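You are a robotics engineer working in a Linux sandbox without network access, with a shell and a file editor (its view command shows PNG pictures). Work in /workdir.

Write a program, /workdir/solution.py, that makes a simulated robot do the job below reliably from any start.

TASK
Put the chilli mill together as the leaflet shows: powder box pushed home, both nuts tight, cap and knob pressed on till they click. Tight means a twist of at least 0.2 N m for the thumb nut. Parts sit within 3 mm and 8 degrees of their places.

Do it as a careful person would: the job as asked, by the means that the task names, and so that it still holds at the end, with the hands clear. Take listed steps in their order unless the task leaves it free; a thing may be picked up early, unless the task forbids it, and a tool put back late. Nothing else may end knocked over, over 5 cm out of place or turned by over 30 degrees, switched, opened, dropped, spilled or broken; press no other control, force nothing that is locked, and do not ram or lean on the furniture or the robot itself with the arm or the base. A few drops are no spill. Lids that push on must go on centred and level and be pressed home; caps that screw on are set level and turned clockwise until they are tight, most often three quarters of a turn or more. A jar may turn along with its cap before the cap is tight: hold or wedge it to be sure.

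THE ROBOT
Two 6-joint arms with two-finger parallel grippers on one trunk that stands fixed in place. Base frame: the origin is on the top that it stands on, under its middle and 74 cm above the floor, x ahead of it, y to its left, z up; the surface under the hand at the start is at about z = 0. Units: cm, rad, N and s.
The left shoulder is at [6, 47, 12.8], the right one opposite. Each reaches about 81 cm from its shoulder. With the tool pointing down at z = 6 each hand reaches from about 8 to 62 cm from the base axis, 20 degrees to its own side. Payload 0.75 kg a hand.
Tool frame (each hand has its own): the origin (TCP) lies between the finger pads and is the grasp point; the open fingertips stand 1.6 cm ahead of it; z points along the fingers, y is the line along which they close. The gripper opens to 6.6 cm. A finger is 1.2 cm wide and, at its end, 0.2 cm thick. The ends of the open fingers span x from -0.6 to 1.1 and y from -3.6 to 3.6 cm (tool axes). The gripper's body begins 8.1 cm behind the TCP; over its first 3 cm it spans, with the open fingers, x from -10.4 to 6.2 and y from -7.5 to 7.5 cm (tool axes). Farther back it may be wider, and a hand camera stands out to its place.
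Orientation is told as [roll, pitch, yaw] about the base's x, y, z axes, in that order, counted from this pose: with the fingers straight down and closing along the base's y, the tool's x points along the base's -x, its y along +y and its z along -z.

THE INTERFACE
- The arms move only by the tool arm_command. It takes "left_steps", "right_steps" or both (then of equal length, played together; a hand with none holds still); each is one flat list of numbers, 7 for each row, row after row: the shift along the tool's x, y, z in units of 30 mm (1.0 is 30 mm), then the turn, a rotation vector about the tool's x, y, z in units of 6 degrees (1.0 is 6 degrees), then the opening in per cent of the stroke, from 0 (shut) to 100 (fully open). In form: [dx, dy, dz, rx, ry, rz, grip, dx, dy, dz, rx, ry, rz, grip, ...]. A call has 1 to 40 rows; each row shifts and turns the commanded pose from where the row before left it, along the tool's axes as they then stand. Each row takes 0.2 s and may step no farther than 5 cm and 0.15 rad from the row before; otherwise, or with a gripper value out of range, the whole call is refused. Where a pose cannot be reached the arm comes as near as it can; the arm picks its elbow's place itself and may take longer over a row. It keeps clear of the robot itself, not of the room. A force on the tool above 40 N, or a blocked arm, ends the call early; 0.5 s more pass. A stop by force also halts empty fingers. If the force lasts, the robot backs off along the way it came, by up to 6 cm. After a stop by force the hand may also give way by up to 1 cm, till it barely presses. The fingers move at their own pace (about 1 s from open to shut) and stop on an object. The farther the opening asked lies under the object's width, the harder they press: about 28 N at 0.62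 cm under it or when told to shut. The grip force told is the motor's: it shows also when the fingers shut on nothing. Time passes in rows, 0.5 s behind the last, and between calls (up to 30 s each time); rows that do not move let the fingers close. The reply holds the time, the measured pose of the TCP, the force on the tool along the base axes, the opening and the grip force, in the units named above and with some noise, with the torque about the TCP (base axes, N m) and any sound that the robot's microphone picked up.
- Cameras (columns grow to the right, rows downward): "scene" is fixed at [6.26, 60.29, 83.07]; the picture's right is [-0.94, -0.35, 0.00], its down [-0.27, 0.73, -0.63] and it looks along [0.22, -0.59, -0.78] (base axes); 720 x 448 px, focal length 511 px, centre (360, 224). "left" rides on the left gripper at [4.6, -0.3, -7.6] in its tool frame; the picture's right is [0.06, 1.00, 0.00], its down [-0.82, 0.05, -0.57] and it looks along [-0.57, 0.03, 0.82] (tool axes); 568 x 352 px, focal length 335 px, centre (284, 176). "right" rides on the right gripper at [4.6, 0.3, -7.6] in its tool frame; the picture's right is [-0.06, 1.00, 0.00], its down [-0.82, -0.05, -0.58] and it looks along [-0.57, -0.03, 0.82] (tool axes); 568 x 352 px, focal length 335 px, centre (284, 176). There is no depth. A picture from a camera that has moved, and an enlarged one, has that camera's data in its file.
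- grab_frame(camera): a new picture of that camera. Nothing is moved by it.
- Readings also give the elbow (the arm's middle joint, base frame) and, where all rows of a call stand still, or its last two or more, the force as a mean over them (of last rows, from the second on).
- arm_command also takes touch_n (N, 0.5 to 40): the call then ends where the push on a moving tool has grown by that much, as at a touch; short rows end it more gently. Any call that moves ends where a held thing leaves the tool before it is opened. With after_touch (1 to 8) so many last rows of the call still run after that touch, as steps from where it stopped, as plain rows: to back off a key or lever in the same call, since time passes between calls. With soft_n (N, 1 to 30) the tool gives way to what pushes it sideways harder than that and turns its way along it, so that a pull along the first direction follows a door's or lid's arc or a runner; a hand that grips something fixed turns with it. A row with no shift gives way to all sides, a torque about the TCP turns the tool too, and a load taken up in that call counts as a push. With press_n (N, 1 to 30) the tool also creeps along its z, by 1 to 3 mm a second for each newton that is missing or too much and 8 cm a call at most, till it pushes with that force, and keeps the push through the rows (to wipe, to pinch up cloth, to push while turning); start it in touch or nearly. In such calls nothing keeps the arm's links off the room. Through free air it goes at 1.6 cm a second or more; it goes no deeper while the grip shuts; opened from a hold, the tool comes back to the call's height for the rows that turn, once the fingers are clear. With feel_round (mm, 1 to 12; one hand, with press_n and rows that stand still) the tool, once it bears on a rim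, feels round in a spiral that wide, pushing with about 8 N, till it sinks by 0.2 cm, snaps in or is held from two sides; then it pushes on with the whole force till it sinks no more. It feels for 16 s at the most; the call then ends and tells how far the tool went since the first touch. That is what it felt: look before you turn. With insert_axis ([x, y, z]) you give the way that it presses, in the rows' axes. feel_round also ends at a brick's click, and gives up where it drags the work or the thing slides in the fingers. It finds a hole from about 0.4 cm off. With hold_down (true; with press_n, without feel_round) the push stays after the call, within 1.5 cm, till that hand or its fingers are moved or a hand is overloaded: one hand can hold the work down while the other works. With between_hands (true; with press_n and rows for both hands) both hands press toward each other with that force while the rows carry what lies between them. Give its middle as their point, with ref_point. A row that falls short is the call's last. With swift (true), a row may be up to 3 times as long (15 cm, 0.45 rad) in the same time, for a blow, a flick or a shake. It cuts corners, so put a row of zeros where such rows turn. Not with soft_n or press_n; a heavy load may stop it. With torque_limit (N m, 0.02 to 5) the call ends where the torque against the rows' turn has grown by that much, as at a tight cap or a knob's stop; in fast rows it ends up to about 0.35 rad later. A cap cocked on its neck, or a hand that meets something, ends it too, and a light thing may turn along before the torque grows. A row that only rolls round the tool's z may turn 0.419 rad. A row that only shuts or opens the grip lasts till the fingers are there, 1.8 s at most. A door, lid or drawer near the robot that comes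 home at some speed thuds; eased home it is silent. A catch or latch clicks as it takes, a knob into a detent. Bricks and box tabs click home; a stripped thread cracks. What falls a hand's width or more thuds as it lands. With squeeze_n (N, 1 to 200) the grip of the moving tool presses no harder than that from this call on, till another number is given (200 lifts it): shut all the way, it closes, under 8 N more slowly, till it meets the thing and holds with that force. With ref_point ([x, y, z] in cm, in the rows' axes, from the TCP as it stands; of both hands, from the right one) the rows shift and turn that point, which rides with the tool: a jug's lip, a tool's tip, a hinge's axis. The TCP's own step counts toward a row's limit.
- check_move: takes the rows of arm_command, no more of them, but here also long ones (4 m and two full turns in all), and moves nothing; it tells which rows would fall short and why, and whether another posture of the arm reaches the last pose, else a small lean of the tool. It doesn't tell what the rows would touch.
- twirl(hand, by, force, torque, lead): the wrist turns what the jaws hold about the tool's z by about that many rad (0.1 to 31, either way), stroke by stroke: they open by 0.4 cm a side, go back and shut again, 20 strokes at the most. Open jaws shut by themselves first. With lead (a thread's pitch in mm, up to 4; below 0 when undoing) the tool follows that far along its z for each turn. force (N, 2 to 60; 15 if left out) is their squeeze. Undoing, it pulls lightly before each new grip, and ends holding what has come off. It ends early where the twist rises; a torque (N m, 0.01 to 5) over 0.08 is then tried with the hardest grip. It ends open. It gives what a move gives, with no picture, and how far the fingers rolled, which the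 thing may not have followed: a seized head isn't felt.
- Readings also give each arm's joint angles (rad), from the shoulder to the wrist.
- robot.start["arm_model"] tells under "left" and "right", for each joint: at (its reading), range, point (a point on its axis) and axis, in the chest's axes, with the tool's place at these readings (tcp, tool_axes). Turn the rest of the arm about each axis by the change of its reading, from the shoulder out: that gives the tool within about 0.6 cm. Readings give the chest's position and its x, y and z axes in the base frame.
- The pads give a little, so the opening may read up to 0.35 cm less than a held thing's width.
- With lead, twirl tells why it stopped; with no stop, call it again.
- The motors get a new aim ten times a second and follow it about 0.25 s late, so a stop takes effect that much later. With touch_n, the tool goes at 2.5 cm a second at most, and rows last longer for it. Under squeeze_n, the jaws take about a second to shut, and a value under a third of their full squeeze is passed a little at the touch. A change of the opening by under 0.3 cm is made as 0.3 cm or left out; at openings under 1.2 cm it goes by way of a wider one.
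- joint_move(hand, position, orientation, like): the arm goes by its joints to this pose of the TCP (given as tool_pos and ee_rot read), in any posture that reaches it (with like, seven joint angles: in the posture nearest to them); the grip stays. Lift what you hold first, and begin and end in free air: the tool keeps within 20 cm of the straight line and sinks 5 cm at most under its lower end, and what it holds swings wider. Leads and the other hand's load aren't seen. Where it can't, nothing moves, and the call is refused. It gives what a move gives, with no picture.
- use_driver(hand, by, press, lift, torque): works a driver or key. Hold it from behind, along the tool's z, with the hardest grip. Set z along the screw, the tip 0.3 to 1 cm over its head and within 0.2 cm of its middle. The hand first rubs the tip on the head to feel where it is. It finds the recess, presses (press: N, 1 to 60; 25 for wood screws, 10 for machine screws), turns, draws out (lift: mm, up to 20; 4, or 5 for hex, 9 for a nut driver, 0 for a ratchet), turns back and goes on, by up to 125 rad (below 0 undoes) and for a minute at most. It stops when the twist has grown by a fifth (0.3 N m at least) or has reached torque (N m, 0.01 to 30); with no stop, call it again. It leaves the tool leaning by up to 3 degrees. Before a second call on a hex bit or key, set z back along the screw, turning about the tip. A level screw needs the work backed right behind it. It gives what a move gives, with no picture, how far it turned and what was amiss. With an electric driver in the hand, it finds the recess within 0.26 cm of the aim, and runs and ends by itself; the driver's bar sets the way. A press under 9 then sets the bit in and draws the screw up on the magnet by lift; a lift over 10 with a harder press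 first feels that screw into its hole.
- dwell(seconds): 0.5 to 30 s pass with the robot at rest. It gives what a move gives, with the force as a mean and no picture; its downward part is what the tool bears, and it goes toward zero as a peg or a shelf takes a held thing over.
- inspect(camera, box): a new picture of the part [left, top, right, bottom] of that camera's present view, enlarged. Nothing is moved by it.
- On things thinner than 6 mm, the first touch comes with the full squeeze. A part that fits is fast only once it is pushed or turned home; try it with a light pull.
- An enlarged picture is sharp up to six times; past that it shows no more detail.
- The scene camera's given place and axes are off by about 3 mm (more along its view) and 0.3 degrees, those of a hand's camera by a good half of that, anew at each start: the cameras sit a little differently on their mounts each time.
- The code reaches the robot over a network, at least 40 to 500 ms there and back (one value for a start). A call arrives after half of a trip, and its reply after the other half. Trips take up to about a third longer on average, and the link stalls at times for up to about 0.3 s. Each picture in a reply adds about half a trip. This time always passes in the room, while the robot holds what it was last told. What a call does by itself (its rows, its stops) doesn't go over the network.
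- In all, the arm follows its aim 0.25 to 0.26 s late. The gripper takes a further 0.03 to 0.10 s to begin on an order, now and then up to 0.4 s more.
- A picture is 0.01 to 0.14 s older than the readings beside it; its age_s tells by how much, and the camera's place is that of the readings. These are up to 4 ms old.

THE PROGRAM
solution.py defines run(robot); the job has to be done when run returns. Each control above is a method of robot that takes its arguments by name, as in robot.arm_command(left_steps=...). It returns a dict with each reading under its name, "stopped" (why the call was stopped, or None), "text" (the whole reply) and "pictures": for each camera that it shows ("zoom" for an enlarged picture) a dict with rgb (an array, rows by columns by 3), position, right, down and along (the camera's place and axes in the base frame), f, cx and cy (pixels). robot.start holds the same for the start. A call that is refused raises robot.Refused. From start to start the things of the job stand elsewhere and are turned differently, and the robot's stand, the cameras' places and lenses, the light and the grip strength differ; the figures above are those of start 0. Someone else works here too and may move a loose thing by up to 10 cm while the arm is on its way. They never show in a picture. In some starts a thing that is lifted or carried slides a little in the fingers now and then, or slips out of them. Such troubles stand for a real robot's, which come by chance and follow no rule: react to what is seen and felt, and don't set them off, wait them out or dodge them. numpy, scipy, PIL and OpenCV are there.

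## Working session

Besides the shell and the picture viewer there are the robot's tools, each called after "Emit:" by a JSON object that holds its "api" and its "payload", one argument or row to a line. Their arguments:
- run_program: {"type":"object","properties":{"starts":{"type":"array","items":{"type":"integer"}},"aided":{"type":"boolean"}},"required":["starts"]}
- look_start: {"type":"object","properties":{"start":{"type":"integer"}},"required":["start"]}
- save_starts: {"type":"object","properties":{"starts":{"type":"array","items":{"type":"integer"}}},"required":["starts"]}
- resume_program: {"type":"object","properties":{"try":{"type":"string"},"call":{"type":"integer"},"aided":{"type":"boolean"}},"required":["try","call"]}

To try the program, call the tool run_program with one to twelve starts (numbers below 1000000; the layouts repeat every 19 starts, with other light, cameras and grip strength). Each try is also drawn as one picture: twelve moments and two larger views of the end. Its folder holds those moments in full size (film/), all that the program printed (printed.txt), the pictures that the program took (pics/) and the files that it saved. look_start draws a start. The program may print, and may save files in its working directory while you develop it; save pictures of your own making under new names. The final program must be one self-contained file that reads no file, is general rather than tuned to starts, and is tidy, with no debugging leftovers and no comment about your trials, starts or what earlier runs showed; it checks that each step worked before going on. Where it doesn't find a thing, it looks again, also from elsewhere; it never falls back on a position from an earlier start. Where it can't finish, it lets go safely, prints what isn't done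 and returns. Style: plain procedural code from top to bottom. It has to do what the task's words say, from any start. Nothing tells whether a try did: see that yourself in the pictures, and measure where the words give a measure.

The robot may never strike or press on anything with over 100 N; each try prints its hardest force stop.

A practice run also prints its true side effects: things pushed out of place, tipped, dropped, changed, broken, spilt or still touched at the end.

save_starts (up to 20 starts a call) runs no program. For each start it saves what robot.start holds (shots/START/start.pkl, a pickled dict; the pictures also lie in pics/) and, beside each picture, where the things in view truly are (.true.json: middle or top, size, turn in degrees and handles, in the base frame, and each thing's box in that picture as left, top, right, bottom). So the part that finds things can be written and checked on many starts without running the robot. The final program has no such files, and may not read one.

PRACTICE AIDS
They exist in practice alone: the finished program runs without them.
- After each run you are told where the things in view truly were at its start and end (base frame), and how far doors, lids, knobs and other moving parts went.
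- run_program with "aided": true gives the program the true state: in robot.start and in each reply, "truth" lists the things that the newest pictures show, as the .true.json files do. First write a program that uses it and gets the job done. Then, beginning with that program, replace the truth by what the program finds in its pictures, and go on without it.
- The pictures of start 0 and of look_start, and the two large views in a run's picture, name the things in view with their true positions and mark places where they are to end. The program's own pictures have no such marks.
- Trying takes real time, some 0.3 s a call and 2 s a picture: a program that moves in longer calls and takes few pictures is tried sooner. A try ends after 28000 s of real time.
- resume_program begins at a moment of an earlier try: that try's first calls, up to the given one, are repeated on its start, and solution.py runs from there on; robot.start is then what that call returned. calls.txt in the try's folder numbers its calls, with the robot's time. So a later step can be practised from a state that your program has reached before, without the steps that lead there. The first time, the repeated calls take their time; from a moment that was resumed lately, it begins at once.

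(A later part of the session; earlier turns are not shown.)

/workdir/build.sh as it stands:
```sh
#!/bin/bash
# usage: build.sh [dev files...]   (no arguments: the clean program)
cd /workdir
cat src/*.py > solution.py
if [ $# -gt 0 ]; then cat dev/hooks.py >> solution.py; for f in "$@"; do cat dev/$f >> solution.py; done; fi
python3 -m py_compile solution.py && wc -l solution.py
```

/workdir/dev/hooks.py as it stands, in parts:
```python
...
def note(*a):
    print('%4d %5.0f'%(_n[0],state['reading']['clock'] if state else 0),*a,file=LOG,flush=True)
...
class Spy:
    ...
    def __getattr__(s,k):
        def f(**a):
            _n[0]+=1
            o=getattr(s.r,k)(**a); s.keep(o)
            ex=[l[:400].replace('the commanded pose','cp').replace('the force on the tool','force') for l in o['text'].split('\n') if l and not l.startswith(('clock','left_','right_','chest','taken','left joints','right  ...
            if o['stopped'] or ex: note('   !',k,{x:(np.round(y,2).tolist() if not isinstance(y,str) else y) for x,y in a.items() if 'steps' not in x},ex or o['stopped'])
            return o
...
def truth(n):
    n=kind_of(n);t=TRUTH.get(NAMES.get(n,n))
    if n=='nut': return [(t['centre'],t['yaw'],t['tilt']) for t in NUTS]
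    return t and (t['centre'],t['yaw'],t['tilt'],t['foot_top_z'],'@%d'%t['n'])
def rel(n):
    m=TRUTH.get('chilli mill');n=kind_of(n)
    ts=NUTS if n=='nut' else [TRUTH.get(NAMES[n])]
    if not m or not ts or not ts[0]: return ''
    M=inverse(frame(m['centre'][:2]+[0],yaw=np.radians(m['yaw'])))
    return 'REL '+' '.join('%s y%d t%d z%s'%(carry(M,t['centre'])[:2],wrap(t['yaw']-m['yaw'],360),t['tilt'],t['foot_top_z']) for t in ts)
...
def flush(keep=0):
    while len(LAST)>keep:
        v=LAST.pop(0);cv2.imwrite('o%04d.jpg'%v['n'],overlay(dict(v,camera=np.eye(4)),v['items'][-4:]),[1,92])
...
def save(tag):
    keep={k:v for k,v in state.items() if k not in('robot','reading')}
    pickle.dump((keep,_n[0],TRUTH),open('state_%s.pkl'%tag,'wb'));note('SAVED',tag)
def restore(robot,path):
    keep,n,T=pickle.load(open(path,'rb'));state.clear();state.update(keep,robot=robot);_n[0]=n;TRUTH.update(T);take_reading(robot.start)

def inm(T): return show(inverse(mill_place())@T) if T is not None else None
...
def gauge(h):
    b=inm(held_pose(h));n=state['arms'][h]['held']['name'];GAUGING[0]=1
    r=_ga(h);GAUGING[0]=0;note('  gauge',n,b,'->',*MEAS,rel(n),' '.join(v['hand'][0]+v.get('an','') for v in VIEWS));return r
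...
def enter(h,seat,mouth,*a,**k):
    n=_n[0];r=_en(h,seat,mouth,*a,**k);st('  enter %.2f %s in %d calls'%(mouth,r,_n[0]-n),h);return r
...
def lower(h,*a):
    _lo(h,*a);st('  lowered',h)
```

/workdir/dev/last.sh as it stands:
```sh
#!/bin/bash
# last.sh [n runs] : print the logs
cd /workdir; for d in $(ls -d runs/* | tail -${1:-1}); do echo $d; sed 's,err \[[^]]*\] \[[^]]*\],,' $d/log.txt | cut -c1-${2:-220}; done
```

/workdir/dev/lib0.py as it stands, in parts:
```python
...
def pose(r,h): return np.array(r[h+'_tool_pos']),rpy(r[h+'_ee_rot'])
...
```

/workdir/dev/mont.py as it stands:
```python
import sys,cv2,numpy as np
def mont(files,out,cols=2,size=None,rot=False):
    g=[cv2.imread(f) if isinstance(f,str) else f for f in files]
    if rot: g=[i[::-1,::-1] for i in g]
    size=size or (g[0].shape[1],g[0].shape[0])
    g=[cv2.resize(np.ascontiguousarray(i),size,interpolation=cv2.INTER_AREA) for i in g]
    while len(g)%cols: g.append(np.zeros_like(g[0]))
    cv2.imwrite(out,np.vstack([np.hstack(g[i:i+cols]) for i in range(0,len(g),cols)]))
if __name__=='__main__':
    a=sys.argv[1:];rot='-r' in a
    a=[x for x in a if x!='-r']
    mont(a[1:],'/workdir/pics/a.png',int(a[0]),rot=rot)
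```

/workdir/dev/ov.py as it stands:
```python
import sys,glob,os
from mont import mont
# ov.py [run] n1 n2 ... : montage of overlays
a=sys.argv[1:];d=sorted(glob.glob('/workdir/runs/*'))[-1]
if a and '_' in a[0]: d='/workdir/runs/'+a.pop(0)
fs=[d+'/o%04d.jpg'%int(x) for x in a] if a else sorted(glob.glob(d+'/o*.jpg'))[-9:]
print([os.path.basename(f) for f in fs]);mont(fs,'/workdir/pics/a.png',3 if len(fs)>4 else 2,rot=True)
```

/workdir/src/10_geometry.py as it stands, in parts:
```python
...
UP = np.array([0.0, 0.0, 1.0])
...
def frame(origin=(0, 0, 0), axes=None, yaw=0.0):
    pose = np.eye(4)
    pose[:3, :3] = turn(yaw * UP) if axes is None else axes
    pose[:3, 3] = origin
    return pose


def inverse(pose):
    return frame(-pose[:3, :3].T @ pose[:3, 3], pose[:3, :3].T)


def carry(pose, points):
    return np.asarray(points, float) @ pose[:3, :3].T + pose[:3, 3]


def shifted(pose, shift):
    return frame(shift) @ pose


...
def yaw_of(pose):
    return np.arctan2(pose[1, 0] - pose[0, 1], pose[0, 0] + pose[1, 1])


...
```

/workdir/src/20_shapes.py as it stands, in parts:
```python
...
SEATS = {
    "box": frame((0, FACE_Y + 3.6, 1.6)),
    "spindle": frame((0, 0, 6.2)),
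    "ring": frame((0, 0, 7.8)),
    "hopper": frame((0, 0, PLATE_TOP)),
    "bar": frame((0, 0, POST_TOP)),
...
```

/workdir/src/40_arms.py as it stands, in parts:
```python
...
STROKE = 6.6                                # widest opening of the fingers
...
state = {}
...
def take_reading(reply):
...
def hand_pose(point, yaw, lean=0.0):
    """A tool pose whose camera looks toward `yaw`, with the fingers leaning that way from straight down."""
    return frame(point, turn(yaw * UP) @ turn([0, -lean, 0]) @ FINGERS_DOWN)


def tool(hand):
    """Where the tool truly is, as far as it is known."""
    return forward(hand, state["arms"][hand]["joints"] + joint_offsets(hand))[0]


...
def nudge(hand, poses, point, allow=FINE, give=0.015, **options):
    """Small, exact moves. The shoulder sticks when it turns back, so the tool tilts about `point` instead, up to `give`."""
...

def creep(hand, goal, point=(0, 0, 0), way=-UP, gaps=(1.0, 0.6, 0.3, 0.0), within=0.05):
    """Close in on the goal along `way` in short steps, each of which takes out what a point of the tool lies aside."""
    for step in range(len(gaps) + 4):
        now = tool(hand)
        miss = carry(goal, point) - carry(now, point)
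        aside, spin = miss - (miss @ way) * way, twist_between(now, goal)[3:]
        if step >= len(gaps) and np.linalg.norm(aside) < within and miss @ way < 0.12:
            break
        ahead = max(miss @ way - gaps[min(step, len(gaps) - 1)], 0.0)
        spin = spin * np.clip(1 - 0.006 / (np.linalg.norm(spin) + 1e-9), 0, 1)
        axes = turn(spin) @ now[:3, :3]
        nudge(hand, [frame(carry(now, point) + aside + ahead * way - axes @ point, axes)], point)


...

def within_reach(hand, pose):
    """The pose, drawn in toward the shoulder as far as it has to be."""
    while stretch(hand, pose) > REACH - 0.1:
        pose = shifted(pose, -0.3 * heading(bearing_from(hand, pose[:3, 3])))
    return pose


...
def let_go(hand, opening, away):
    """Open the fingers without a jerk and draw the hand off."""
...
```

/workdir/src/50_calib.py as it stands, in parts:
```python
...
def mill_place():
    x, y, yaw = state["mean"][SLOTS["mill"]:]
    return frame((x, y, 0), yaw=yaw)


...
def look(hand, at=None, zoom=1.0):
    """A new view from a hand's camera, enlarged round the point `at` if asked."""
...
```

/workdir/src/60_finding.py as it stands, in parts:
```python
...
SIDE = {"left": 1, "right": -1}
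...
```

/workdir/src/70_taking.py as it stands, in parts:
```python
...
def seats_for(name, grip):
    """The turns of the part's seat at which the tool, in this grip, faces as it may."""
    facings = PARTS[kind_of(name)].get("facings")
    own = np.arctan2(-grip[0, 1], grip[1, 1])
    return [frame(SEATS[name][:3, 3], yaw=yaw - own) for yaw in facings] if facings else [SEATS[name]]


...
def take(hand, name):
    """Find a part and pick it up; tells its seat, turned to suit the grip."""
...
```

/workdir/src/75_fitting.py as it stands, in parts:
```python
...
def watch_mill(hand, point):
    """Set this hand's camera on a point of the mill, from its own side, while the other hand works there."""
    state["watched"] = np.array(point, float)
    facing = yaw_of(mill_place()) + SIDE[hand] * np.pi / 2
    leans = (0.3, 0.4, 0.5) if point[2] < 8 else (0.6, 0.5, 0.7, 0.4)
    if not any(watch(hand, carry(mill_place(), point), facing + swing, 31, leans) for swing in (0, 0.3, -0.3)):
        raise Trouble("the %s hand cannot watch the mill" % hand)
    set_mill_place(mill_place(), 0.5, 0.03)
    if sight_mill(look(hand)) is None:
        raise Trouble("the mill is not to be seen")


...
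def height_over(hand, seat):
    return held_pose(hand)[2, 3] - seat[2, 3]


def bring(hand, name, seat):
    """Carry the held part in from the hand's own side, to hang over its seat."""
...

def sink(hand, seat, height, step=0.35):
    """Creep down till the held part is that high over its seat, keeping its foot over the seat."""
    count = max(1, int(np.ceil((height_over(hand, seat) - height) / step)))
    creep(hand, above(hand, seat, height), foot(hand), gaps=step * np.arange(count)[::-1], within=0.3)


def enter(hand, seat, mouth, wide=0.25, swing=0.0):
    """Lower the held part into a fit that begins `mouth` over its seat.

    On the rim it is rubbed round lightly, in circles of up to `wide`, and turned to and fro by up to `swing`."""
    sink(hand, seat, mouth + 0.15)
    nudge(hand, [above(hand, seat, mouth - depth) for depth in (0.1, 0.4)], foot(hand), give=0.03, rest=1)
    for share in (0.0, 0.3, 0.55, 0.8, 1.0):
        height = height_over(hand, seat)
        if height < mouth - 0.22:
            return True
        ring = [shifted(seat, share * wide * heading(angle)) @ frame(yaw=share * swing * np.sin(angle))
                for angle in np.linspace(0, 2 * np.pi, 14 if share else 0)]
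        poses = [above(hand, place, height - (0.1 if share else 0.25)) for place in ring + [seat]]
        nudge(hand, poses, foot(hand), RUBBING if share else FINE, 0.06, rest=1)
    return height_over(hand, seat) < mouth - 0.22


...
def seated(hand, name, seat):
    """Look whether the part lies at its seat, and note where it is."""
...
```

```bash
cd /workdir; cat > dev/t1.py <<'EOF'
def roll(hand, angle, opening, step=.4, **options):
    arm=state['arms'][hand];arm["opening"] = opening
    n=int(abs(angle)/step)+1;grip=float(100*opening/STROKE)
    rows=[0,0,0,0,0,0,grip]+[0,0,0,0,0,float(np.degrees(angle)/n/6),grip]*n
    r=take_reading(state['robot'].arm_command(**{hand+'_steps':rows},**options))
    if r['stopped']: arm['lag']=np.zeros(6)
    return r
def run(robot):
    robot=Spy(robot);restore(robot,'/workdir/runs/033_start29/state_c.pkl')
    try:
        h='right';name='first nut';seat=state['seat'];A=state['arms'][h];held=A['held']
        def rep(t,r): note(t,inm(tool(h)),A['width'],'J6 %.2f'%A['joints'][5],r[h+'_moment'],r[h+'_force'],r[h+'_finger_force'])
        centre=shifted(tool(h),-height_over(h,seat)*UP)[:3,3];note(carry(inverse(mill_place()),centre));A['held']=None
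        def recentre():
            T=tool(h);nudge(h,[hand_pose(centre,np.arctan2(-T[0,1],T[1,1]))],np.zeros(3));rep('  c',state['reading'])
        for i in range(12):
            rep('fw',roll(h,2.7-A['joints'][5],0,torque_limit=.15,squeeze_n=12))
            stop=state['reading']['stopped']
            if stop: break
            rep('bk',roll(h,-2.7-A['joints'][5],3.5));recentre()
            if i>4: look('left');note(rel('nut'),truth('mill'))
        save('d');look('left');note(rel('nut'),truth('mill'))
        rep('bk',roll(h,-A['joints'][5],3.5));recentre();save('e')
        for i in range(14):
            rep('t',roll(h,.04,0,squeeze_n=200))
        look('left');note(rel('nut'),truth('mill'))
    except Exception: note(traceback.format_exc())
    flush()
EOF
./build.sh t1.py
```

```text
1608 solution.py
```

Emit:
{"api": "resume_program", "payload": {
  "try": "033_start29",
  "call": 372,
  "aided": true
}}

```text
start 29: the program ran to its end; ended at 494 s after 25 calls; force stops 0; side effects: ml bridge is still touched; ml nut1 is still touched; picture: runs/036_start29/film.png
truly, at the start (base frame, cm): chilli mill middle [31.2, 9.6, 7.9], turned -27.0 degrees; powder box middle [24.2, 30.3, 2.4], turned -93.0 degrees; burr spindle middle [38.2, 26.9, 7.5], turned -93.0 degrees; ring burr middle [24.1, 42.3, 1.5], turned -93.0 degrees; brass hopper middle [36.5, 40.0, 2.8], turned -93.0 degrees; red bridge bar middle [40.0, -16.0, 1.6], turned -90.0 degrees; white spacer middle [24.0, -24.0, 1.4], turned -90.0 degrees; black crank middle [40.4, -34.4, 1.8], turned 171.0 degrees; thumb nut middle [24.0, -11.0, 1.1], turned -90.0 degrees; thumb nut middle [24.0, -17.5, 1.1], turned -90.0 degrees; domed cap middle [24.0, -30.0, 1.4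], turned -90.0 degrees; wooden crank knob middle [33.5, -29.0, 2.2], turned -90.0 degrees; crank tray middle [31.5, -21.0, 0.7], turned -90.0 degrees; leaflet middle [58.6, 8.0, 13.3], turned -91.0 degrees; burr tray middle [30.8, 37.4, 1.2], turned -93.0 degrees
truly, at the end (base frame, cm): chilli mill middle [18.6, 2.8, 7.9], turned 167.0 degrees; powder box middle [19.1, 4.9, 3.5], turned 167.0 degrees; burr spindle middle [18.6, 2.8, 12.8], turned -103.0 degrees; ring burr middle [18.6, 2.8, 8.8], turned 122.0 degrees; brass hopper middle [18.5, 2.7, 10.9], turned 121.0 degrees; red bridge bar middle [18.6, 2.9, 14.2], turned 167.0 degrees; white spacer middle [24.0, -24.0, 1.4], turned -90.0 degrees; black crank middle [40.4, -34.4, 1.8], turned 170.0 degrees; thumb nut middle [24.0, -11.0, 1.1], turned -90.0 degrees; thumb nut middle [24.1, 1.6, 15.7], turned 73.0 degrees; domed cap middle [24.0, -30.0, 1.4], turned -90.0 degrees; crank tray middle [31.5, -21.0, 0.7], turned -90.0 degrees; burr tray middle [30.8, 37.4, 1.2], turned -93.0 degrees; leaflet middle [58.6, 8.0, 13.3], turned -91.0 degrees
```

```bash
cd /workdir; dev/last.sh 1 420
```

```text
runs/036_start29
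 372   459 [-5.62  0.09 16.31]
 373   461 fw <-5.56 0.18 16.90 y111.1 t2.2> 2.49 J6 2.69 [0.17, -0.16, 0.03] [-3.0, -5.8, -11.7] 11.1
 374   465 bk <-5.55 0.13 17.04 y58.3 t2.4> 3.47 J6 -2.68 [-0.1, 0.06, 0.0] [4.5, 10.2, 1.1] 0.1
 375   466   c <-5.73 0.12 16.81 y59.0 t0.5> 3.47 J6 -2.68 [0.17, 0.0, 0.06] [-4.6, -11.2, -3.6] 0.0
 376   470 fw <-5.47 0.06 16.47 y111.7 t0.2> 2.46 J6 2.69 [-0.16, 0.18, 0.06] [1.8, 5.4, 6.6] 10.7
 377   474 bk <-5.61 0.08 16.59 y58.9 t0.3> 3.47 J6 -2.67 [0.16, -0.04, -0.02] [-4.4, -12.0, -3.6] 0.0
 378   474   c <-5.81 0.02 16.51 y59.2 t0.3> 3.47 J6 -2.68 [-0.16, 0.04, -0.05] [1.7, 3.1, 3.4] 0.2
 379   474    ! arm_command {'torque_limit': 0.15, 'squeeze_n': 12} ['stopped in row 8 (right hand): the torque grew by the amount asked; cp is now the measured one']
 379   478 fw <-5.89 0.49 16.35 y-62.3 t1.1> 2.32 J6 -0.57 [0.0, -0.07, -0.05] [-1.2, -2.7, -0.9] 10.2
 379   478 SAVED d
 380   478 REL [-8.37 12.23] y103 t0 z[0.4, 1.8] [-5.63 -0.07] y-63 t0 z[15.0, 16.4] ([18.6, 2.8, 7.9], 167.0, 0, [0.0, 15.7], '@380')
 381   480 bk <-5.89 0.45 16.34 y-94.2 t0.9> 3.5 J6 -0.01 [-0.02, -0.05, -0.03] [1.4, 4.6, 1.1] 0.0
 382   480   c <-5.74 0.29 16.33 y-94.4 t0.6> 3.5 J6 -0.00 [-0.19, -0.01, 0.02] [0.2, 0.0, -0.5] 0.1
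 382   480 SAVED e
 383   482 t <-5.52 0.25 16.34 y-96.4 t0.4> 2.44 J6 0.04 [0.17, 0.13, 0.1] [-1.7, -5.5, -0.3] 21.9
 384   482 t <-5.51 0.26 16.34 y-98.4 t0.5> 2.44 J6 0.07 [-0.25, 0.06, 0.08] [1.6, 5.7, 8.5] 21.8
 385   483 t <-5.49 0.25 16.34 y-100.8 t0.5> 2.44 J6 0.11 [0.06, 0.08, 0.06] [-1.4, -5.5, -0.3] 22.2
 386   484 t <-5.47 0.24 16.34 y-102.8 t0.4> 2.44 J6 0.15 [-0.26, 0.11, 0.07] [2.4, 5.8, 7.7] 22.6
 387   485 t <-5.47 0.25 16.34 y-105.1 t0.5> 2.44 J6 0.19 [0.09, 0.12, 0.09] [-1.6, -4.4, 0.1] 22.2
 388   486 t <-5.46 0.22 16.34 y-107.4 t0.4> 2.44 J6 0.23 [-0.06, 0.1, 0.14] [0.5, -0.6, 1.3] 21.9
 389   487 t <-5.44 0.22 16.34 y-109.5 t0.4> 2.44 J6 0.27 [-0.33, 0.03, 0.11] [2.7, 8.1, 9.4] 22.1
 390   488 t <-5.42 0.21 16.35 y-112.1 t0.4> 2.44 J6 0.31 [0.19, -0.13, 0.05] [-4.8, -13.9, -1.9] 21.7
 391   489 t <-5.41 0.21 16.35 y-114.5 t0.5> 2.44 J6 0.35 [0.02, 0.07, 0.06] [-2.8, -6.8, 0.3] 21.7
 392   490 t <-5.40 0.20 16.35 y-116.8 t0.4> 2.44 J6 0.39 [-0.04, 0.07, 0.06] [-3.2, -5.9, -0.3] 22.4
 393   491 t <-5.37 0.21 16.33 y-119.1 t0.5> 2.44 J6 0.43 [-0.06, 0.07, 0.09] [-3.3, -5.8, -1.6] 21.9
 394   492 t <-5.35 0.20 16.33 y-121.3 t0.4> 2.44 J6 0.47 [-0.08, 0.08, 0.06] [-2.2, -5.0, -0.5] 22.4
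 395   493 t <-5.34 0.20 16.33 y-123.5 t0.4> 2.44 J6 0.51 [-0.04, 0.13, 0.11] [-1.8, -6.4, 0.1] 21.8
 396   494 t <-5.33 0.19 16.33 y-125.4 t0.4> 2.44 J6 0.55 [-0.19, 0.1, 0.15] [-0.4, -0.5, 1.7] 21.7
 397   494 REL [-8.37 12.23] y103 t0 z[0.4, 1.8] [-5.63 -0.07] y-94 t0 z[15.0, 16.4] ([18.6, 2.8, 7.9], 167.0, 0, [0.0, 15.7], '@397')
```

```bash
cd /workdir; sed -i 's/centre=shifted(tool(h),-height_over(h,seat)\*UP)/centre=shifted(tool(h),(.55-height_over(h,seat))*UP)/' dev/t1.py; ./build.sh t1.py
```

```text
1608 solution.py
```

Emit:
{"api": "resume_program", "payload": {
  "try": "033_start29",
  "call": 372,
  "aided": true
}}

```text
start 29: the program ran to its end; ended at 546 s after 46 calls; force stops 0; side effects: ml nut1 is still touched; picture: runs/037_start29/film.png
truly, at the start (base frame, cm): chilli mill middle [31.2, 9.6, 7.9], turned -27.0 degrees; powder box middle [24.2, 30.3, 2.4], turned -93.0 degrees; burr spindle middle [38.2, 26.9, 7.5], turned -93.0 degrees; ring burr middle [24.1, 42.3, 1.5], turned -93.0 degrees; brass hopper middle [36.5, 40.0, 2.8], turned -93.0 degrees; red bridge bar middle [40.0, -16.0, 1.6], turned -90.0 degrees; white spacer middle [24.0, -24.0, 1.4], turned -90.0 degrees; black crank middle [40.4, -34.4, 1.8], turned 171.0 degrees; thumb nut middle [24.0, -11.0, 1.1], turned -90.0 degrees; thumb nut middle [24.0, -17.5, 1.1], turned -90.0 degrees; domed cap middle [24.0, -30.0, 1.4], turned -90.0 degrees; wooden crank knob middle [33.5, -29.0, 2.2], turned -90.0 degrees; crank tray middle [31.5, -21.0, 0.7], turned -90.0 degrees; leaflet middle [58.6, 8.0, 13.3], turned -91.0 degrees; burr tray middle [30.8, 37.4, 1.2], turned -93.0 degrees
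truly, at the end (base frame, cm): chilli mill middle [18.5, 2.7, 7.9], turned 166.0 degrees; powder box middle [19.0, 4.7, 3.5], turned 166.0 degrees; burr spindle middle [18.5, 2.7, 12.8], turned -104.0 degrees; ring burr middle [18.5, 2.7, 8.8], turned 121.0 degrees; brass hopper middle [18.5, 2.7, 10.9], turned 120.0 degrees; red bridge bar middle [18.6, 2.6, 14.2], turned 166.0 degrees; white spacer middle [24.0, -24.0, 1.4], turned -90.0 degrees; thumb nut middle [24.0, -11.0, 1.1], turned -90.0 degrees; thumb nut middle [24.0, 1.4, 15.2], turned -159.0 degrees; domed cap middle [24.0, -30.0, 1.4], turned -90.0 degrees; crank tray middle [31.5, -21.0, 0.7], turned -90.0 degrees; burr tray middle [30.8, 37.4, 1.2], turned -93.0 degrees; leaflet middle [58.6, 8.0, 13.3], turned -91.0 degrees
```

```bash
cd /workdir; dev/last.sh 1 220
```

```text
runs/037_start29
 372   459 [-5.62  0.09 16.86]
 373   461 fw <-5.56 0.18 16.90 y111.2 t2.2> 2.49 J6 2.68 [0.16, -0.18, 0.03] [-3.1, -5.8, -11.9] 11.1
 374   465 bk <-5.50 0.13 16.97 y58.7 t2.5> 3.47 J6 -2.68 [0.06, -0.1, -0.02] [2.6, 6.1, -1.0] 0.1
 375   466   c <-5.81 0.19 17.38 y58.9 t0.6> 3.47 J6 -2.68 [0.18, -0.01, 0.06] [-5.0, -12.2, -4.4] 0.0
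 376   470 fw <-5.49 0.10 17.26 y111.7 t0.3> 2.49 J6 2.69 [0.21, -0.11, 0.06] [-4.4, -10.1, 0.6] 10.3
 377   474 bk <-5.70 0.06 17.23 y58.8 t0.4> 3.47 J6 -2.67 [0.16, -0.06, -0.02] [-4.5, -12.3, -3.8] 0.0
 378   474   c <-5.82 0.04 16.85 y59.0 t0.2> 3.47 J6 -2.68 [-0.23, 0.03, 0.0] [1.9, 4.7, 2.7] 0.1
 379   479 fw <-5.46 -0.02 16.68 y112.3 t0.3> 2.46 J6 2.68 [0.17, -0.08, 0.04] [-4.4, -9.5, -1.3] 10.1
 380   482 bk <-5.77 0.10 16.46 y58.5 t0.3> 3.47 J6 -2.67 [-0.07, 0.02, 0.01] [-0.1, -0.1, 0.2] 0.0
 381   483   c <-5.76 0.15 16.61 y59.1 t0.5> 3.47 J6 -2.68 [0.15, -0.05, 0.0] [-2.4, -8.1, -3.8] 0.1
 382   487 fw <-5.50 0.11 16.69 y111.4 t0.8> 2.46 J6 2.69 [0.18, -0.13, 0.06] [-6.0, -10.9, -2.2] 10.3
 383   491 bk <-5.64 0.06 16.59 y58.9 t0.5> 3.47 J6 -2.67 [0.15, -0.04, -0.01] [-1.3, -2.3, -1.2] 0.0
 384   492   c <-5.67 0.20 16.70 y59.3 t0.9> 3.47 J6 -2.68 [-0.03, -0.01, -0.02] [-0.1, -1.7, -1.5] 0.0
 385   496 fw <-5.52 0.12 16.77 y112.0 t0.9> 2.46 J6 2.68 [0.22, -0.13, 0.06] [-4.4, -11.4, -5.7] 10.0
 386   500 bk <-5.80 0.07 16.85 y59.1 t0.6> 3.47 J6 -2.68 [-0.12, 0.1, -0.03] [1.7, 5.7, 1.8] 0.1
 387   501   c <-5.71 0.13 16.66 y59.4 t0.8> 3.47 J6 -2.69 [-0.11, 0.12, 0.01] [3.3, 7.9, 3.2] 0.1
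 388   505 fw <-5.53 0.17 16.69 y111.4 t1.1> 2.46 J6 2.69 [0.2, 0.05, 0.03] [-0.3, -3.3, -0.3] 10.7
 389   509 bk <-5.50 0.14 16.62 y59.0 t1.1> 3.47 J6 -2.68 [0.06, 0.0, 0.01] [-0.1, 0.0, -1.8] 0.0
 390   509   c <-5.57 0.13 16.72 y59.8 t0.9> 3.47 J6 -2.69 [0.17, -0.07, -0.01] [-3.2, -6.0, -4.8] 0.3
 391   509 REL [-8.65 11.96] y104 t0 z[0.4, 1.8] [-5.55 -0.04] y-82 t0 z[14.7, 16.1] ([18.5, 2.7, 7.9], 166.0, 0, [0.0, 15.7], '@391')
 392   514 fw <-5.50 0.11 16.83 y111.4 t0.9> 2.46 J6 2.69 [-0.06, 0.2, 0.05] [-0.6, 4.1, -0.3] 10.3
 393   517 bk <-5.79 0.10 17.09 y58.8 t0.6> 3.47 J6 -2.68 [-0.13, 0.13, 0.02] [1.8, 4.2, 1.2] 0.1
 394   518   c <-5.55 0.03 16.90 y59.7 t0.5> 3.47 J6 -2.69 [-0.13, 0.14, -0.02] [3.1, 8.6, 2.9] 0.1
 395   518 REL [-8.65 11.96] y104 t0 z[0.4, 1.8] [-5.55 -0.04] y-23 t0 z[14.6, 16.0] ([18.5, 2.7, 7.9], 166.0, 0, [0.0, 15.7], '@395')
 396   523 fw <-5.40 -0.07 16.76 y112.2 t0.5> 2.49 J6 2.68 [0.16, -0.05, 0.18] [0.7, -1.0, 0.3] 11.7
 397   527 bk <-5.47 0.00 16.77 y58.7 t0.6> 3.47 J6 -2.67 [-0.03, -0.04, -0.05] [0.6, 3.8, 0.6] 0.0
 398   527   c <-5.55 0.14 16.80 y59.4 t1.0> 3.47 J6 -2.68 [0.14, -0.12, 0.0] [-2.0, -2.0, -1.6] 0.0
 399   527 REL [-8.65 11.96] y104 t0 z[0.4, 1.8] [-5.55 -0.04] y45 t0 z[14.5, 15.9] ([18.5, 2.7, 7.9], 166.0, 0, [0.0, 15.7], '@399')
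 400   527    ! arm_command {'torque_limit': 0.15, 'squeeze_n': 12} ['stopped in row 3 (right hand): the torque grew by the amount asked; cp is now the measured one']
 400   529 fw <-5.51 0.11 16.82 y52.8 t0.9> 2.49 J6 -2.57 [-0.07, -0.01, -0.16] [1.7, 5.0, 2.2] 10.6
 400   529 SAVED d
 401   529 REL [-8.65 11.96] y104 t0 z[0.4, 1.8] [-5.58  0.05] y39 t0 z[14.5, 15.9] ([18.5, 2.7, 7.9], 166.0, 0, [0.0, 15.7], '@401')
 402   532 bk <-5.53 0.12 16.86 y-92.7 t0.9> 3.47 J6 -0.03 [-0.13, 0.08, -0.01] [1.9, 5.3, 2.3] 0.1
 403   532   c <-5.55 0.13 16.86 y-93.3 t0.9> 3.47 J6 -0.02 [0.03, 0.05, 0.02] [-0.2, -1.3, -0.5] 0.1
 403   532 SAVED e
 404   534 t <-5.49 0.11 16.90 y-94.8 t0.8> 2.44 J6 0.01 [-0.23, 0.08, 0.12] [1.8, 4.0, 4.9] 22.0
 405   534 t <-5.51 0.08 16.89 y-97.0 t0.7> 2.44 J6 0.05 [-0.18, 0.12, 0.22] [3.1, 7.1, 5.7] 22.2
 406   536 t <-5.50 0.10 16.89 y-98.7 t0.8> 2.44 J6 0.08 [0.11, -0.19, 0.29] [-2.8, -7.1, -0.1] 22.1
 407   536 t <-5.51 0.12 16.89 y-100.9 t0.9> 2.44 J6 0.11 [0.04, 0.02, 0.35] [0.8, 3.3, 5.7] 22.1
 408   537 t <-5.51 0.13 16.89 y-103.0 t0.8> 2.44 J6 0.15 [0.17, -0.02, 0.4] [0.1, 1.8, 5.8] 21.8
 409   538 t <-5.49 0.15 16.89 y-105.3 t0.9> 2.46 J6 0.19 [0.11, -0.04, 0.36] [0.8, 2.1, 6.5] 22.1
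 410   539 t <-5.51 0.18 16.88 y-107.9 t1.0> 2.46 J6 0.24 [0.14, -0.04, 0.37] [0.2, 1.8, 6.0] 22.4
 411   540 t <-5.49 0.21 16.89 y-110.3 t1.1> 2.49 J6 0.28 [0.11, -0.08, 0.31] [-5.9, -11.9, 0.1] 21.7
 412   541 t <-5.45 0.28 16.90 y-112.5 t1.2> 2.49 J6 0.32 [0.11, -0.1, 0.32] [-5.6, -12.7, -0.1] 21.8
 413   542 t <-5.43 0.31 16.90 y-114.8 t1.4> 2.49 J6 0.36 [0.14, -0.13, 0.26] [-4.7, -10.8, -0.1] 21.7
 414   543 t <-5.38 0.35 16.89 y-117.5 t1.3> 2.46 J6 0.41 [0.05, -0.05, 0.16] [-2.9, -3.8, 0.0] 22.3
 415   544 t <-5.33 0.38 16.90 y-119.8 t1.5> 2.44 J6 0.45 [0.21, 0.09, 0.25] [-5.0, -10.8, 1.2] 21.9
 416   545 t <-5.31 0.40 16.89 y-122.0 t1.6> 2.44 J6 0.48 [0.15, 0.08, 0.26] [-4.8, -10.1, 0.4] 21.9
 417   546 t <-5.28 0.42 16.89 y-124.1 t1.6> 2.41 J6 0.52 [-0.19, 0.09, 0.29] [-0.9, 0.5, 11.3] 22.3
 418   546 REL [-8.65 11.96] y104 t0 z[0.4, 1.8] [-5.65 -0.07] y35 t0 z[14.5, 15.9] ([18.5, 2.7, 7.9], 166.0, 0, [0.0, 15.7], '@418')
```

```bash
cd /workdir; python3 - <<'EOF'
p='src/40_arms.py';s=open(p).read()
s=s.replace('''def within_reach(''','''def roll(hand, angle, opening, **options):
    """Set the fingers, then turn the last joint alone; clockwise seen from behind the tool."""
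    arm = state["arms"][hand]
    arm["opening"], grip, count = opening, 100 * opening / STROKE, int(abs(angle) / 0.4) + 1
    steps = [0, 0, 0, 0, 0, 0, grip] + [0, 0, 0, 0, 0, float(np.degrees(angle) / count / 6), grip] * count
    reply = take_reading(state["robot"].arm_command(**{hand + "_steps": steps}, **options))
    if reply["stopped"]:
        arm["lag"] = np.zeros(6)
    return reply


def within_reach(''')
s=s.replace('''gaps=(1.0, 0.6, 0.3, 0.0), within=0.05):''','''gaps=(1.0, 0.6, 0.3, 0.0), within=0.05, give=0.015):''')
s=s.replace('''axes @ point, axes)], point)''','''axes @ point, axes)], point, give=give)''')
s=s.replace('''def tool(hand):''','''def facing(pose):
    return np.arctan2(-pose[0, 1], pose[1, 1])


def tool(hand):''')
open(p,'w').write(s)
p='src/70_taking.py';s=open(p).read()
s=s.replace('''    own = np.arctan2(-grip[0, 1], grip[1, 1])
    return [frame(SEATS[name][:3, 3], yaw=yaw - own)''','''    return [frame(SEATS[name][:3, 3], yaw=yaw - facing(grip))''')
open(p,'w').write(s)
p='src/75_fitting.py';s=open(p).read()
s=s.replace('def sink(hand, seat, height, step=0.35):','def sink(hand, seat, height, step=0.35, give=0.015):').replace('[::-1], within=0.3)','[::-1], within=0.3, give=give)')
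s=s.replace('    sink(hand, seat, mouth + 0.15)','    sink(hand, seat, mouth + 0.15, give=0.04)')
s=s.replace('''    facing = yaw_of(mill_place()) + SIDE''','''    yaw = yaw_of(mill_place()) + SIDE''').replace('facing + swing','yaw + swing')
open(p,'w').write(s)
EOF
cat > src/80_steps.py <<'EOF'
# ---------------------------------------------------------------- the steps of the leaflet

ROLL_END = 2.7                              # how far the last joint turns either way in a stroke


def tighten(hand):
    """Turn the nut on in small steps with the hardest grip; tells whether the twist came well over 0.2 N m."""
    twists = [0.0]
    while len(twists) < 11 and twists[-1] < 0.36:
        twists.append(roll(hand, 0.04, 0, squeeze_n=200)[hand + "_moment"][2])
    return np.sort(twists)[-2:].mean() > 0.29


def screw_down(hand, seat):
    """Run the nut down its stud in long strokes of the wrist, and tighten it; tells whether it came tight."""
    arm = state["arms"][hand]
    centre = tool(hand)[:3, 3] + (0.55 - height_over(hand, seat)) * UP
    arm["held"] = None
    for stroke in range(14):
        reply = roll(hand, ROLL_END - arm["joints"][5], 0, squeeze_n=14, torque_limit=0.12)
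        stiff = reply["stopped"] or reply[hand + "_moment"][2] > 0.14 or stroke > 8
        roll(hand, (0 if stiff else -ROLL_END) - arm["joints"][5], 3.6)
        nudge(hand, [hand_pose(centre, facing(tool(hand)))], np.zeros(3))
        if stiff and tighten(hand):
            return True
    return False


EOF
cat >> dev/hooks.py <<'EOF'
_ro=roll
def roll(h,a,o,**k):
    r=_ro(h,a,o,**k)
    if o==0: ROLLS.append('%.2f:%.2f%s'%(a,r[h+'_moment'][2],'S' if r['stopped'] else '')+(' z%.1f'%tool(h)[2,3] if a>.1 else ''))
    return r
ROLLS=[];_sd=screw_down
def screw_down(h,seat):
    ROLLS.clear();r=_sd(h,seat);note('  screw',r,' '.join(ROLLS));return r
EOF
python3 - <<'EOF'
p='/workdir/dev/hooks.py';s=open(p).read()
s=s.replace("""if o['stopped'] or ex: note(""","""if (o['stopped'] or ex) and 'torque grew' not in str(ex): note(""")
open(p,'w').write(s)
EOF
cat > dev/t1.py <<'EOF'
def run(robot):
    robot=Spy(robot);restore(robot,'/workdir/runs/037_start29/state_e.pkl')
    try:
        h='right';name='first nut';seat=state['seat'];A=state['arms'][h]
        note(tighten(h),ROLLS);let_go(h,3.6,6*UP);note(seated(h,name,seat))
        name='second nut'
        seat=take(h,name);bring(h,name,seat);gauge(h);sink(h,seat,1.8);gauge(h);enter(h,seat,1.15);lower(h,seat,.35)
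        screw_down(h,seat);let_go(h,3.6,6*UP);note(seated(h,name,seat));save('nuts')
        name='spacer'
        seat=take(h,name);bring(h,name,seat);gauge(h);sink(h,seat,5.6);gauge(h)
        enter(h,seat,5.05);enter(h,seat,3.65,.15);enter(h,seat,2.05,.15);lower(h,seat,0);gauge(h)
        let_go(h,3.2,7*UP);note(seated(h,name,seat));save('spacer')
    except Exception: note(traceback.format_exc())
    flush()
EOF
./build.sh t1.py
```

```text
1644 solution.py
```

Emit:
{"api": "resume_program", "payload": {
  "try": "037_start29",
  "call": 403,
  "aided": true
}}

```text
start 29: the program ran to its end; ended at 716 s after 134 calls; force stops 0; side effects: none; picture: runs/038_start29/film.png
truly, at the start (base frame, cm): chilli mill middle [31.2, 9.6, 7.9], turned -27.0 degrees; powder box middle [24.2, 30.3, 2.4], turned -93.0 degrees; burr spindle middle [38.2, 26.9, 7.5], turned -93.0 degrees; ring burr middle [24.1, 42.3, 1.5], turned -93.0 degrees; brass hopper middle [36.5, 40.0, 2.8], turned -93.0 degrees; red bridge bar middle [40.0, -16.0, 1.6], turned -90.0 degrees; white spacer middle [24.0, -24.0, 1.4], turned -90.0 degrees; black crank middle [40.4, -34.4, 1.8], turned 171.0 degrees; thumb nut middle [24.0, -11.0, 1.1], turned -90.0 degrees; thumb nut middle [24.0, -17.5, 1.1], turned -90.0 degrees; domed cap middle [24.0, -30.0, 1.4], turned -90.0 degrees; wooden crank knob middle [33.5, -29.0, 2.2], turned -90.0 degrees; crank tray middle [31.5, -21.0, 0.7], turned -90.0 degrees; leaflet middle [58.6, 8.0, 13.3], turned -91.0 degrees; burr tray middle [30.8, 37.4, 1.2], turned -93.0 degrees
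truly, at the end (base frame, cm): chilli mill middle [15.8, 2.6, 7.9], turned 154.0 degrees; powder box middle [16.7, 4.6, 3.5], turned 154.0 degrees; burr spindle middle [15.8, 2.6, 12.8], turned -129.0 degrees; ring burr middle [15.7, 2.6, 8.8], turned 103.0 degrees; brass hopper middle [15.8, 2.6, 10.9], turned 107.0 degrees; red bridge bar middle [15.8, 2.5, 14.2], turned 154.0 degrees; white spacer middle [14.5, 3.2, 10.7], turned 140.0 degrees; black crank middle [40.5, -34.9, 1.8], turned 173.0 degrees; thumb nut middle [10.8, 5.1, 15.6], turned -172.0 degrees; thumb nut middle [20.8, 0.1, 15.2], turned -169.0 degrees; domed cap middle [24.0, -31.1, 1.4], turned -88.0 degrees; wooden crank knob middle [33.4, -29.8, 2.2], turned -88.0 degrees; burr tray middle [30.8, 37.4, 1.2], turned -93.0 degrees; crank tray middle [31.1, -21.9, 0.7], turned -88.0 degrees; leaflet middle [58.6, 8.0, 13.3], turned -91.0 degrees
```

```bash
cd /workdir; dev/last.sh 1 250; cd dev; python3 ov.py
```

```text
runs/038_start29
 408   537 True ['0.04:0.10', '0.04:0.20', '0.04:0.28', '0.04:0.35', '0.04:0.42']
 412   542   mill l 0.66 300 s2.1 [-0.   -0.2  -0.02] (18.42 2.73 -0.02 y165.4 t0.1) ([18.5, 2.7, 7.9], 166.0)
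 413   542   meas first nut (-5.60 0.00 14.55 y135.0 t0.0) -> 0.71/64 (-5.60 -0.04 14.54 y135.0 t0.4) REL [-8.65 11.96] y104 t0 z[0.4, 1.8] [-5.58  0.05] y37 t0 z[14.5, 15.9] l0.63/288 r0.64/147
 413   542 True
 415   546   grip second nut (24.12 -10.89 0.33 y-0.0 t0.0) [([24.0, -11.0, 1.1], -90.0, 0), ([23.9, 1.3, 15.2], -157.0, 0)] <24.12 -10.89 2.23 y-45.0 t0.0> <5.60 0.00 16.45 y-0.0 t0.0> crowd 0.0
 417   550     seen nut (24.02 -10.79 0.24 y0.0 t0.1) 2.51 
 419   551     seen nut (23.98 -10.75 0.28 y0.0 t0.2) 2.45 
 427   559   grasp second nut True 2.44
 432   569   gauge second nut (5.39 -0.25 17.20 y45.6 t0.3) -> 0.76/36 (5.51 -0.26 17.40 y45.6 t0.2) 0.93/44 (5.55 -0.26 17.39 y45.6 t2.4) REL [ 5.41 -0.2 ] y-44 t0 z[17.3, 18.8] [-5.58  0.05] y37 t0 z[14.5, 15.9] l0.70/332 r0.92/88
 437   573   gauge second nut (5.58 -0.09 16.43 y45.0 t1.1) -> 0.88/42 (5.28 -0.22 16.41 y45.0 t1.2) 0.88/42 (5.28 -0.22 16.41 y45.0 t1.5) REL [ 5.19 -0.15] y-44 t2 z[16.3, 17.8] [-5.58  0.05] y37 t0 z[14.5, 15.9] l0.68/324 r0.85/85
 442   582   enter 1.15 True in 5 calls (5.75 0.04 15.07 y45.1 t1.6) [-2.4, 3.8, 8.6] 2.44
 444   584   lowered (5.75 0.03 15.07 y45.2 t1.4) [-4.0, -9.3, 3.3] 2.44
 454   610    ! arm_command {'squeeze_n': 14, 'torque_limit': 0.12} ['stopped in row 6 (right hand): the held thing left the tool; cp is now the measured one']
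 470   633    ! arm_command {'squeeze_n': 14, 'torque_limit': 0.12} ['stopped in row 7 (right hand): the held thing left the tool; cp is now the measured one']
 482   649   screw True 4.12:0.01 z16.6 5.39:0.05 z16.7 5.39:0.06 z16.8 5.39:-0.05S z17.0 0.04:0.10 0.04:0.06 0.04:0.19 0.04:0.15 0.04:0.16 0.04:0.16 0.04:0.23 0.04:0.23 0.04:0.21 0.04:0.20 2.28:0.02 z16.9 5.40:-0.02S z16.7 0.04:0.26 0.04:0.29 0.04:0
 486   658   mill l 0.30 61 s12.2 [1.33 0.51 0.66] None ([15.8, 2.6, 7.9], 154.0)
 487   658   meas second nut (5.60 -0.00 14.55 y45.0 t0.0) -> 0.00/0 (5.60 -0.00 14.55 y45.0 t0.0) REL [ 5.59 -0.06] y34 t0 z[14.9, 16.3] [-5.59  0.06] y37 t0 z[14.5, 15.9] 
 487   658 False
 487   658 SAVED nuts
 489   664   grip spacer (23.75 -25.19 0.35 y-0.0 t0.0) ([23.7, -25.2, 1.4], -88.0, 0, [0.4, 2.4], '@489') <23.89 -25.05 2.25 y45.0 t0.0> <-0.20 0.00 16.45 y180.0 t0.0> crowd 0.0
 491   669     seen spacer (23.77 -25.00 0.33 y0.0 t0.1) 1.62 
 493   670     seen spacer (23.74 -24.98 0.38 y0.0 t0.1) 1.44 
 505   681   grasp spacer True 1.79
 509   686   mill l 0.28 61 s11.8 [ 0.44 -0.22 -0.27] None ([15.8, 2.6, 7.9], 154.0)
 510   686   gauge spacer (-0.06 -0.01 20.59 y134.8 t0.2) -> 0.00/0 (-0.08 -0.05 20.61 y134.8 t0.2) 0.00/0 (-0.08 -0.05 20.61 y134.8 t0.2) REL [-2.52 -1.45] y60 t0 z[20.7, 22.7] 
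 515   693   mill l 0.25 54 s11.8 [ 0.05 -0.16  0.43] None ([15.8, 2.6, 7.9], 154.0)
 516   693   gauge spacer (0.02 -0.07 19.91 y134.8 t0.6) -> 0.00/0 (0.12 -0.11 19.65 y134.9 t0.8) 0.00/0 (0.12 -0.11 19.65 y134.9 t0.8) REL [-2.3  -1.45] y60 t1 z[19.8, 21.8] 
 519   700   enter 5.05 True in 3 calls (-0.08 -0.16 19.15 y134.8 t1.1) [1.0, 6.0, 4.1] 1.79
 523   703   enter 3.65 True in 4 calls (0.12 -0.06 17.83 y135.1 t0.5) [3.2, 16.3, 4.6] 1.79
 528   707   enter 2.05 True in 5 calls (-0.03 0.01 16.12 y134.9 t0.2) [3.9, 15.5, 3.9] 1.79
 530   710   lowered (-0.00 -0.03 14.68 y134.9 t0.1) [3.0, 9.0, 1.3] 1.79
 531   710   mill l 0.56 271 s26.4 [-2.71 -0.1   0.09] (15.87 2.77 0.08 y153.8 t0.2) ([15.8, 2.6, 7.9], 154.0)
 532   710   gauge spacer (-0.00 -0.03 14.68 y134.9 t0.1) -> 0.80/32 (-2.42 -1.39 14.99 y146.9 t0.1) 0.89/38 (-2.43 -1.40 14.91 y146.8 t1.9) REL [-2.47 -1.32] y60 t0 z[14.8, 16.8] l0.57/274 r0.61/129
 537   716   meas spacer (0.00 0.00 14.55 y135.0 t0.0) -> 0.11/4 (0.07 0.07 14.69 y135.0 t0.2) REL [1.43 0.03] y-14 t91 z[9.4, 12.0] l0.58/293 r0.65/126
 537   716 False
 537   716 SAVED spacer
['o0508.jpg', 'o0509.jpg', 'o0510.jpg', 'o0515.jpg', 'o0516.jpg', 'o0531.jpg', 'o0532.jpg', 'o0536.jpg', 'o0537.jpg']
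```

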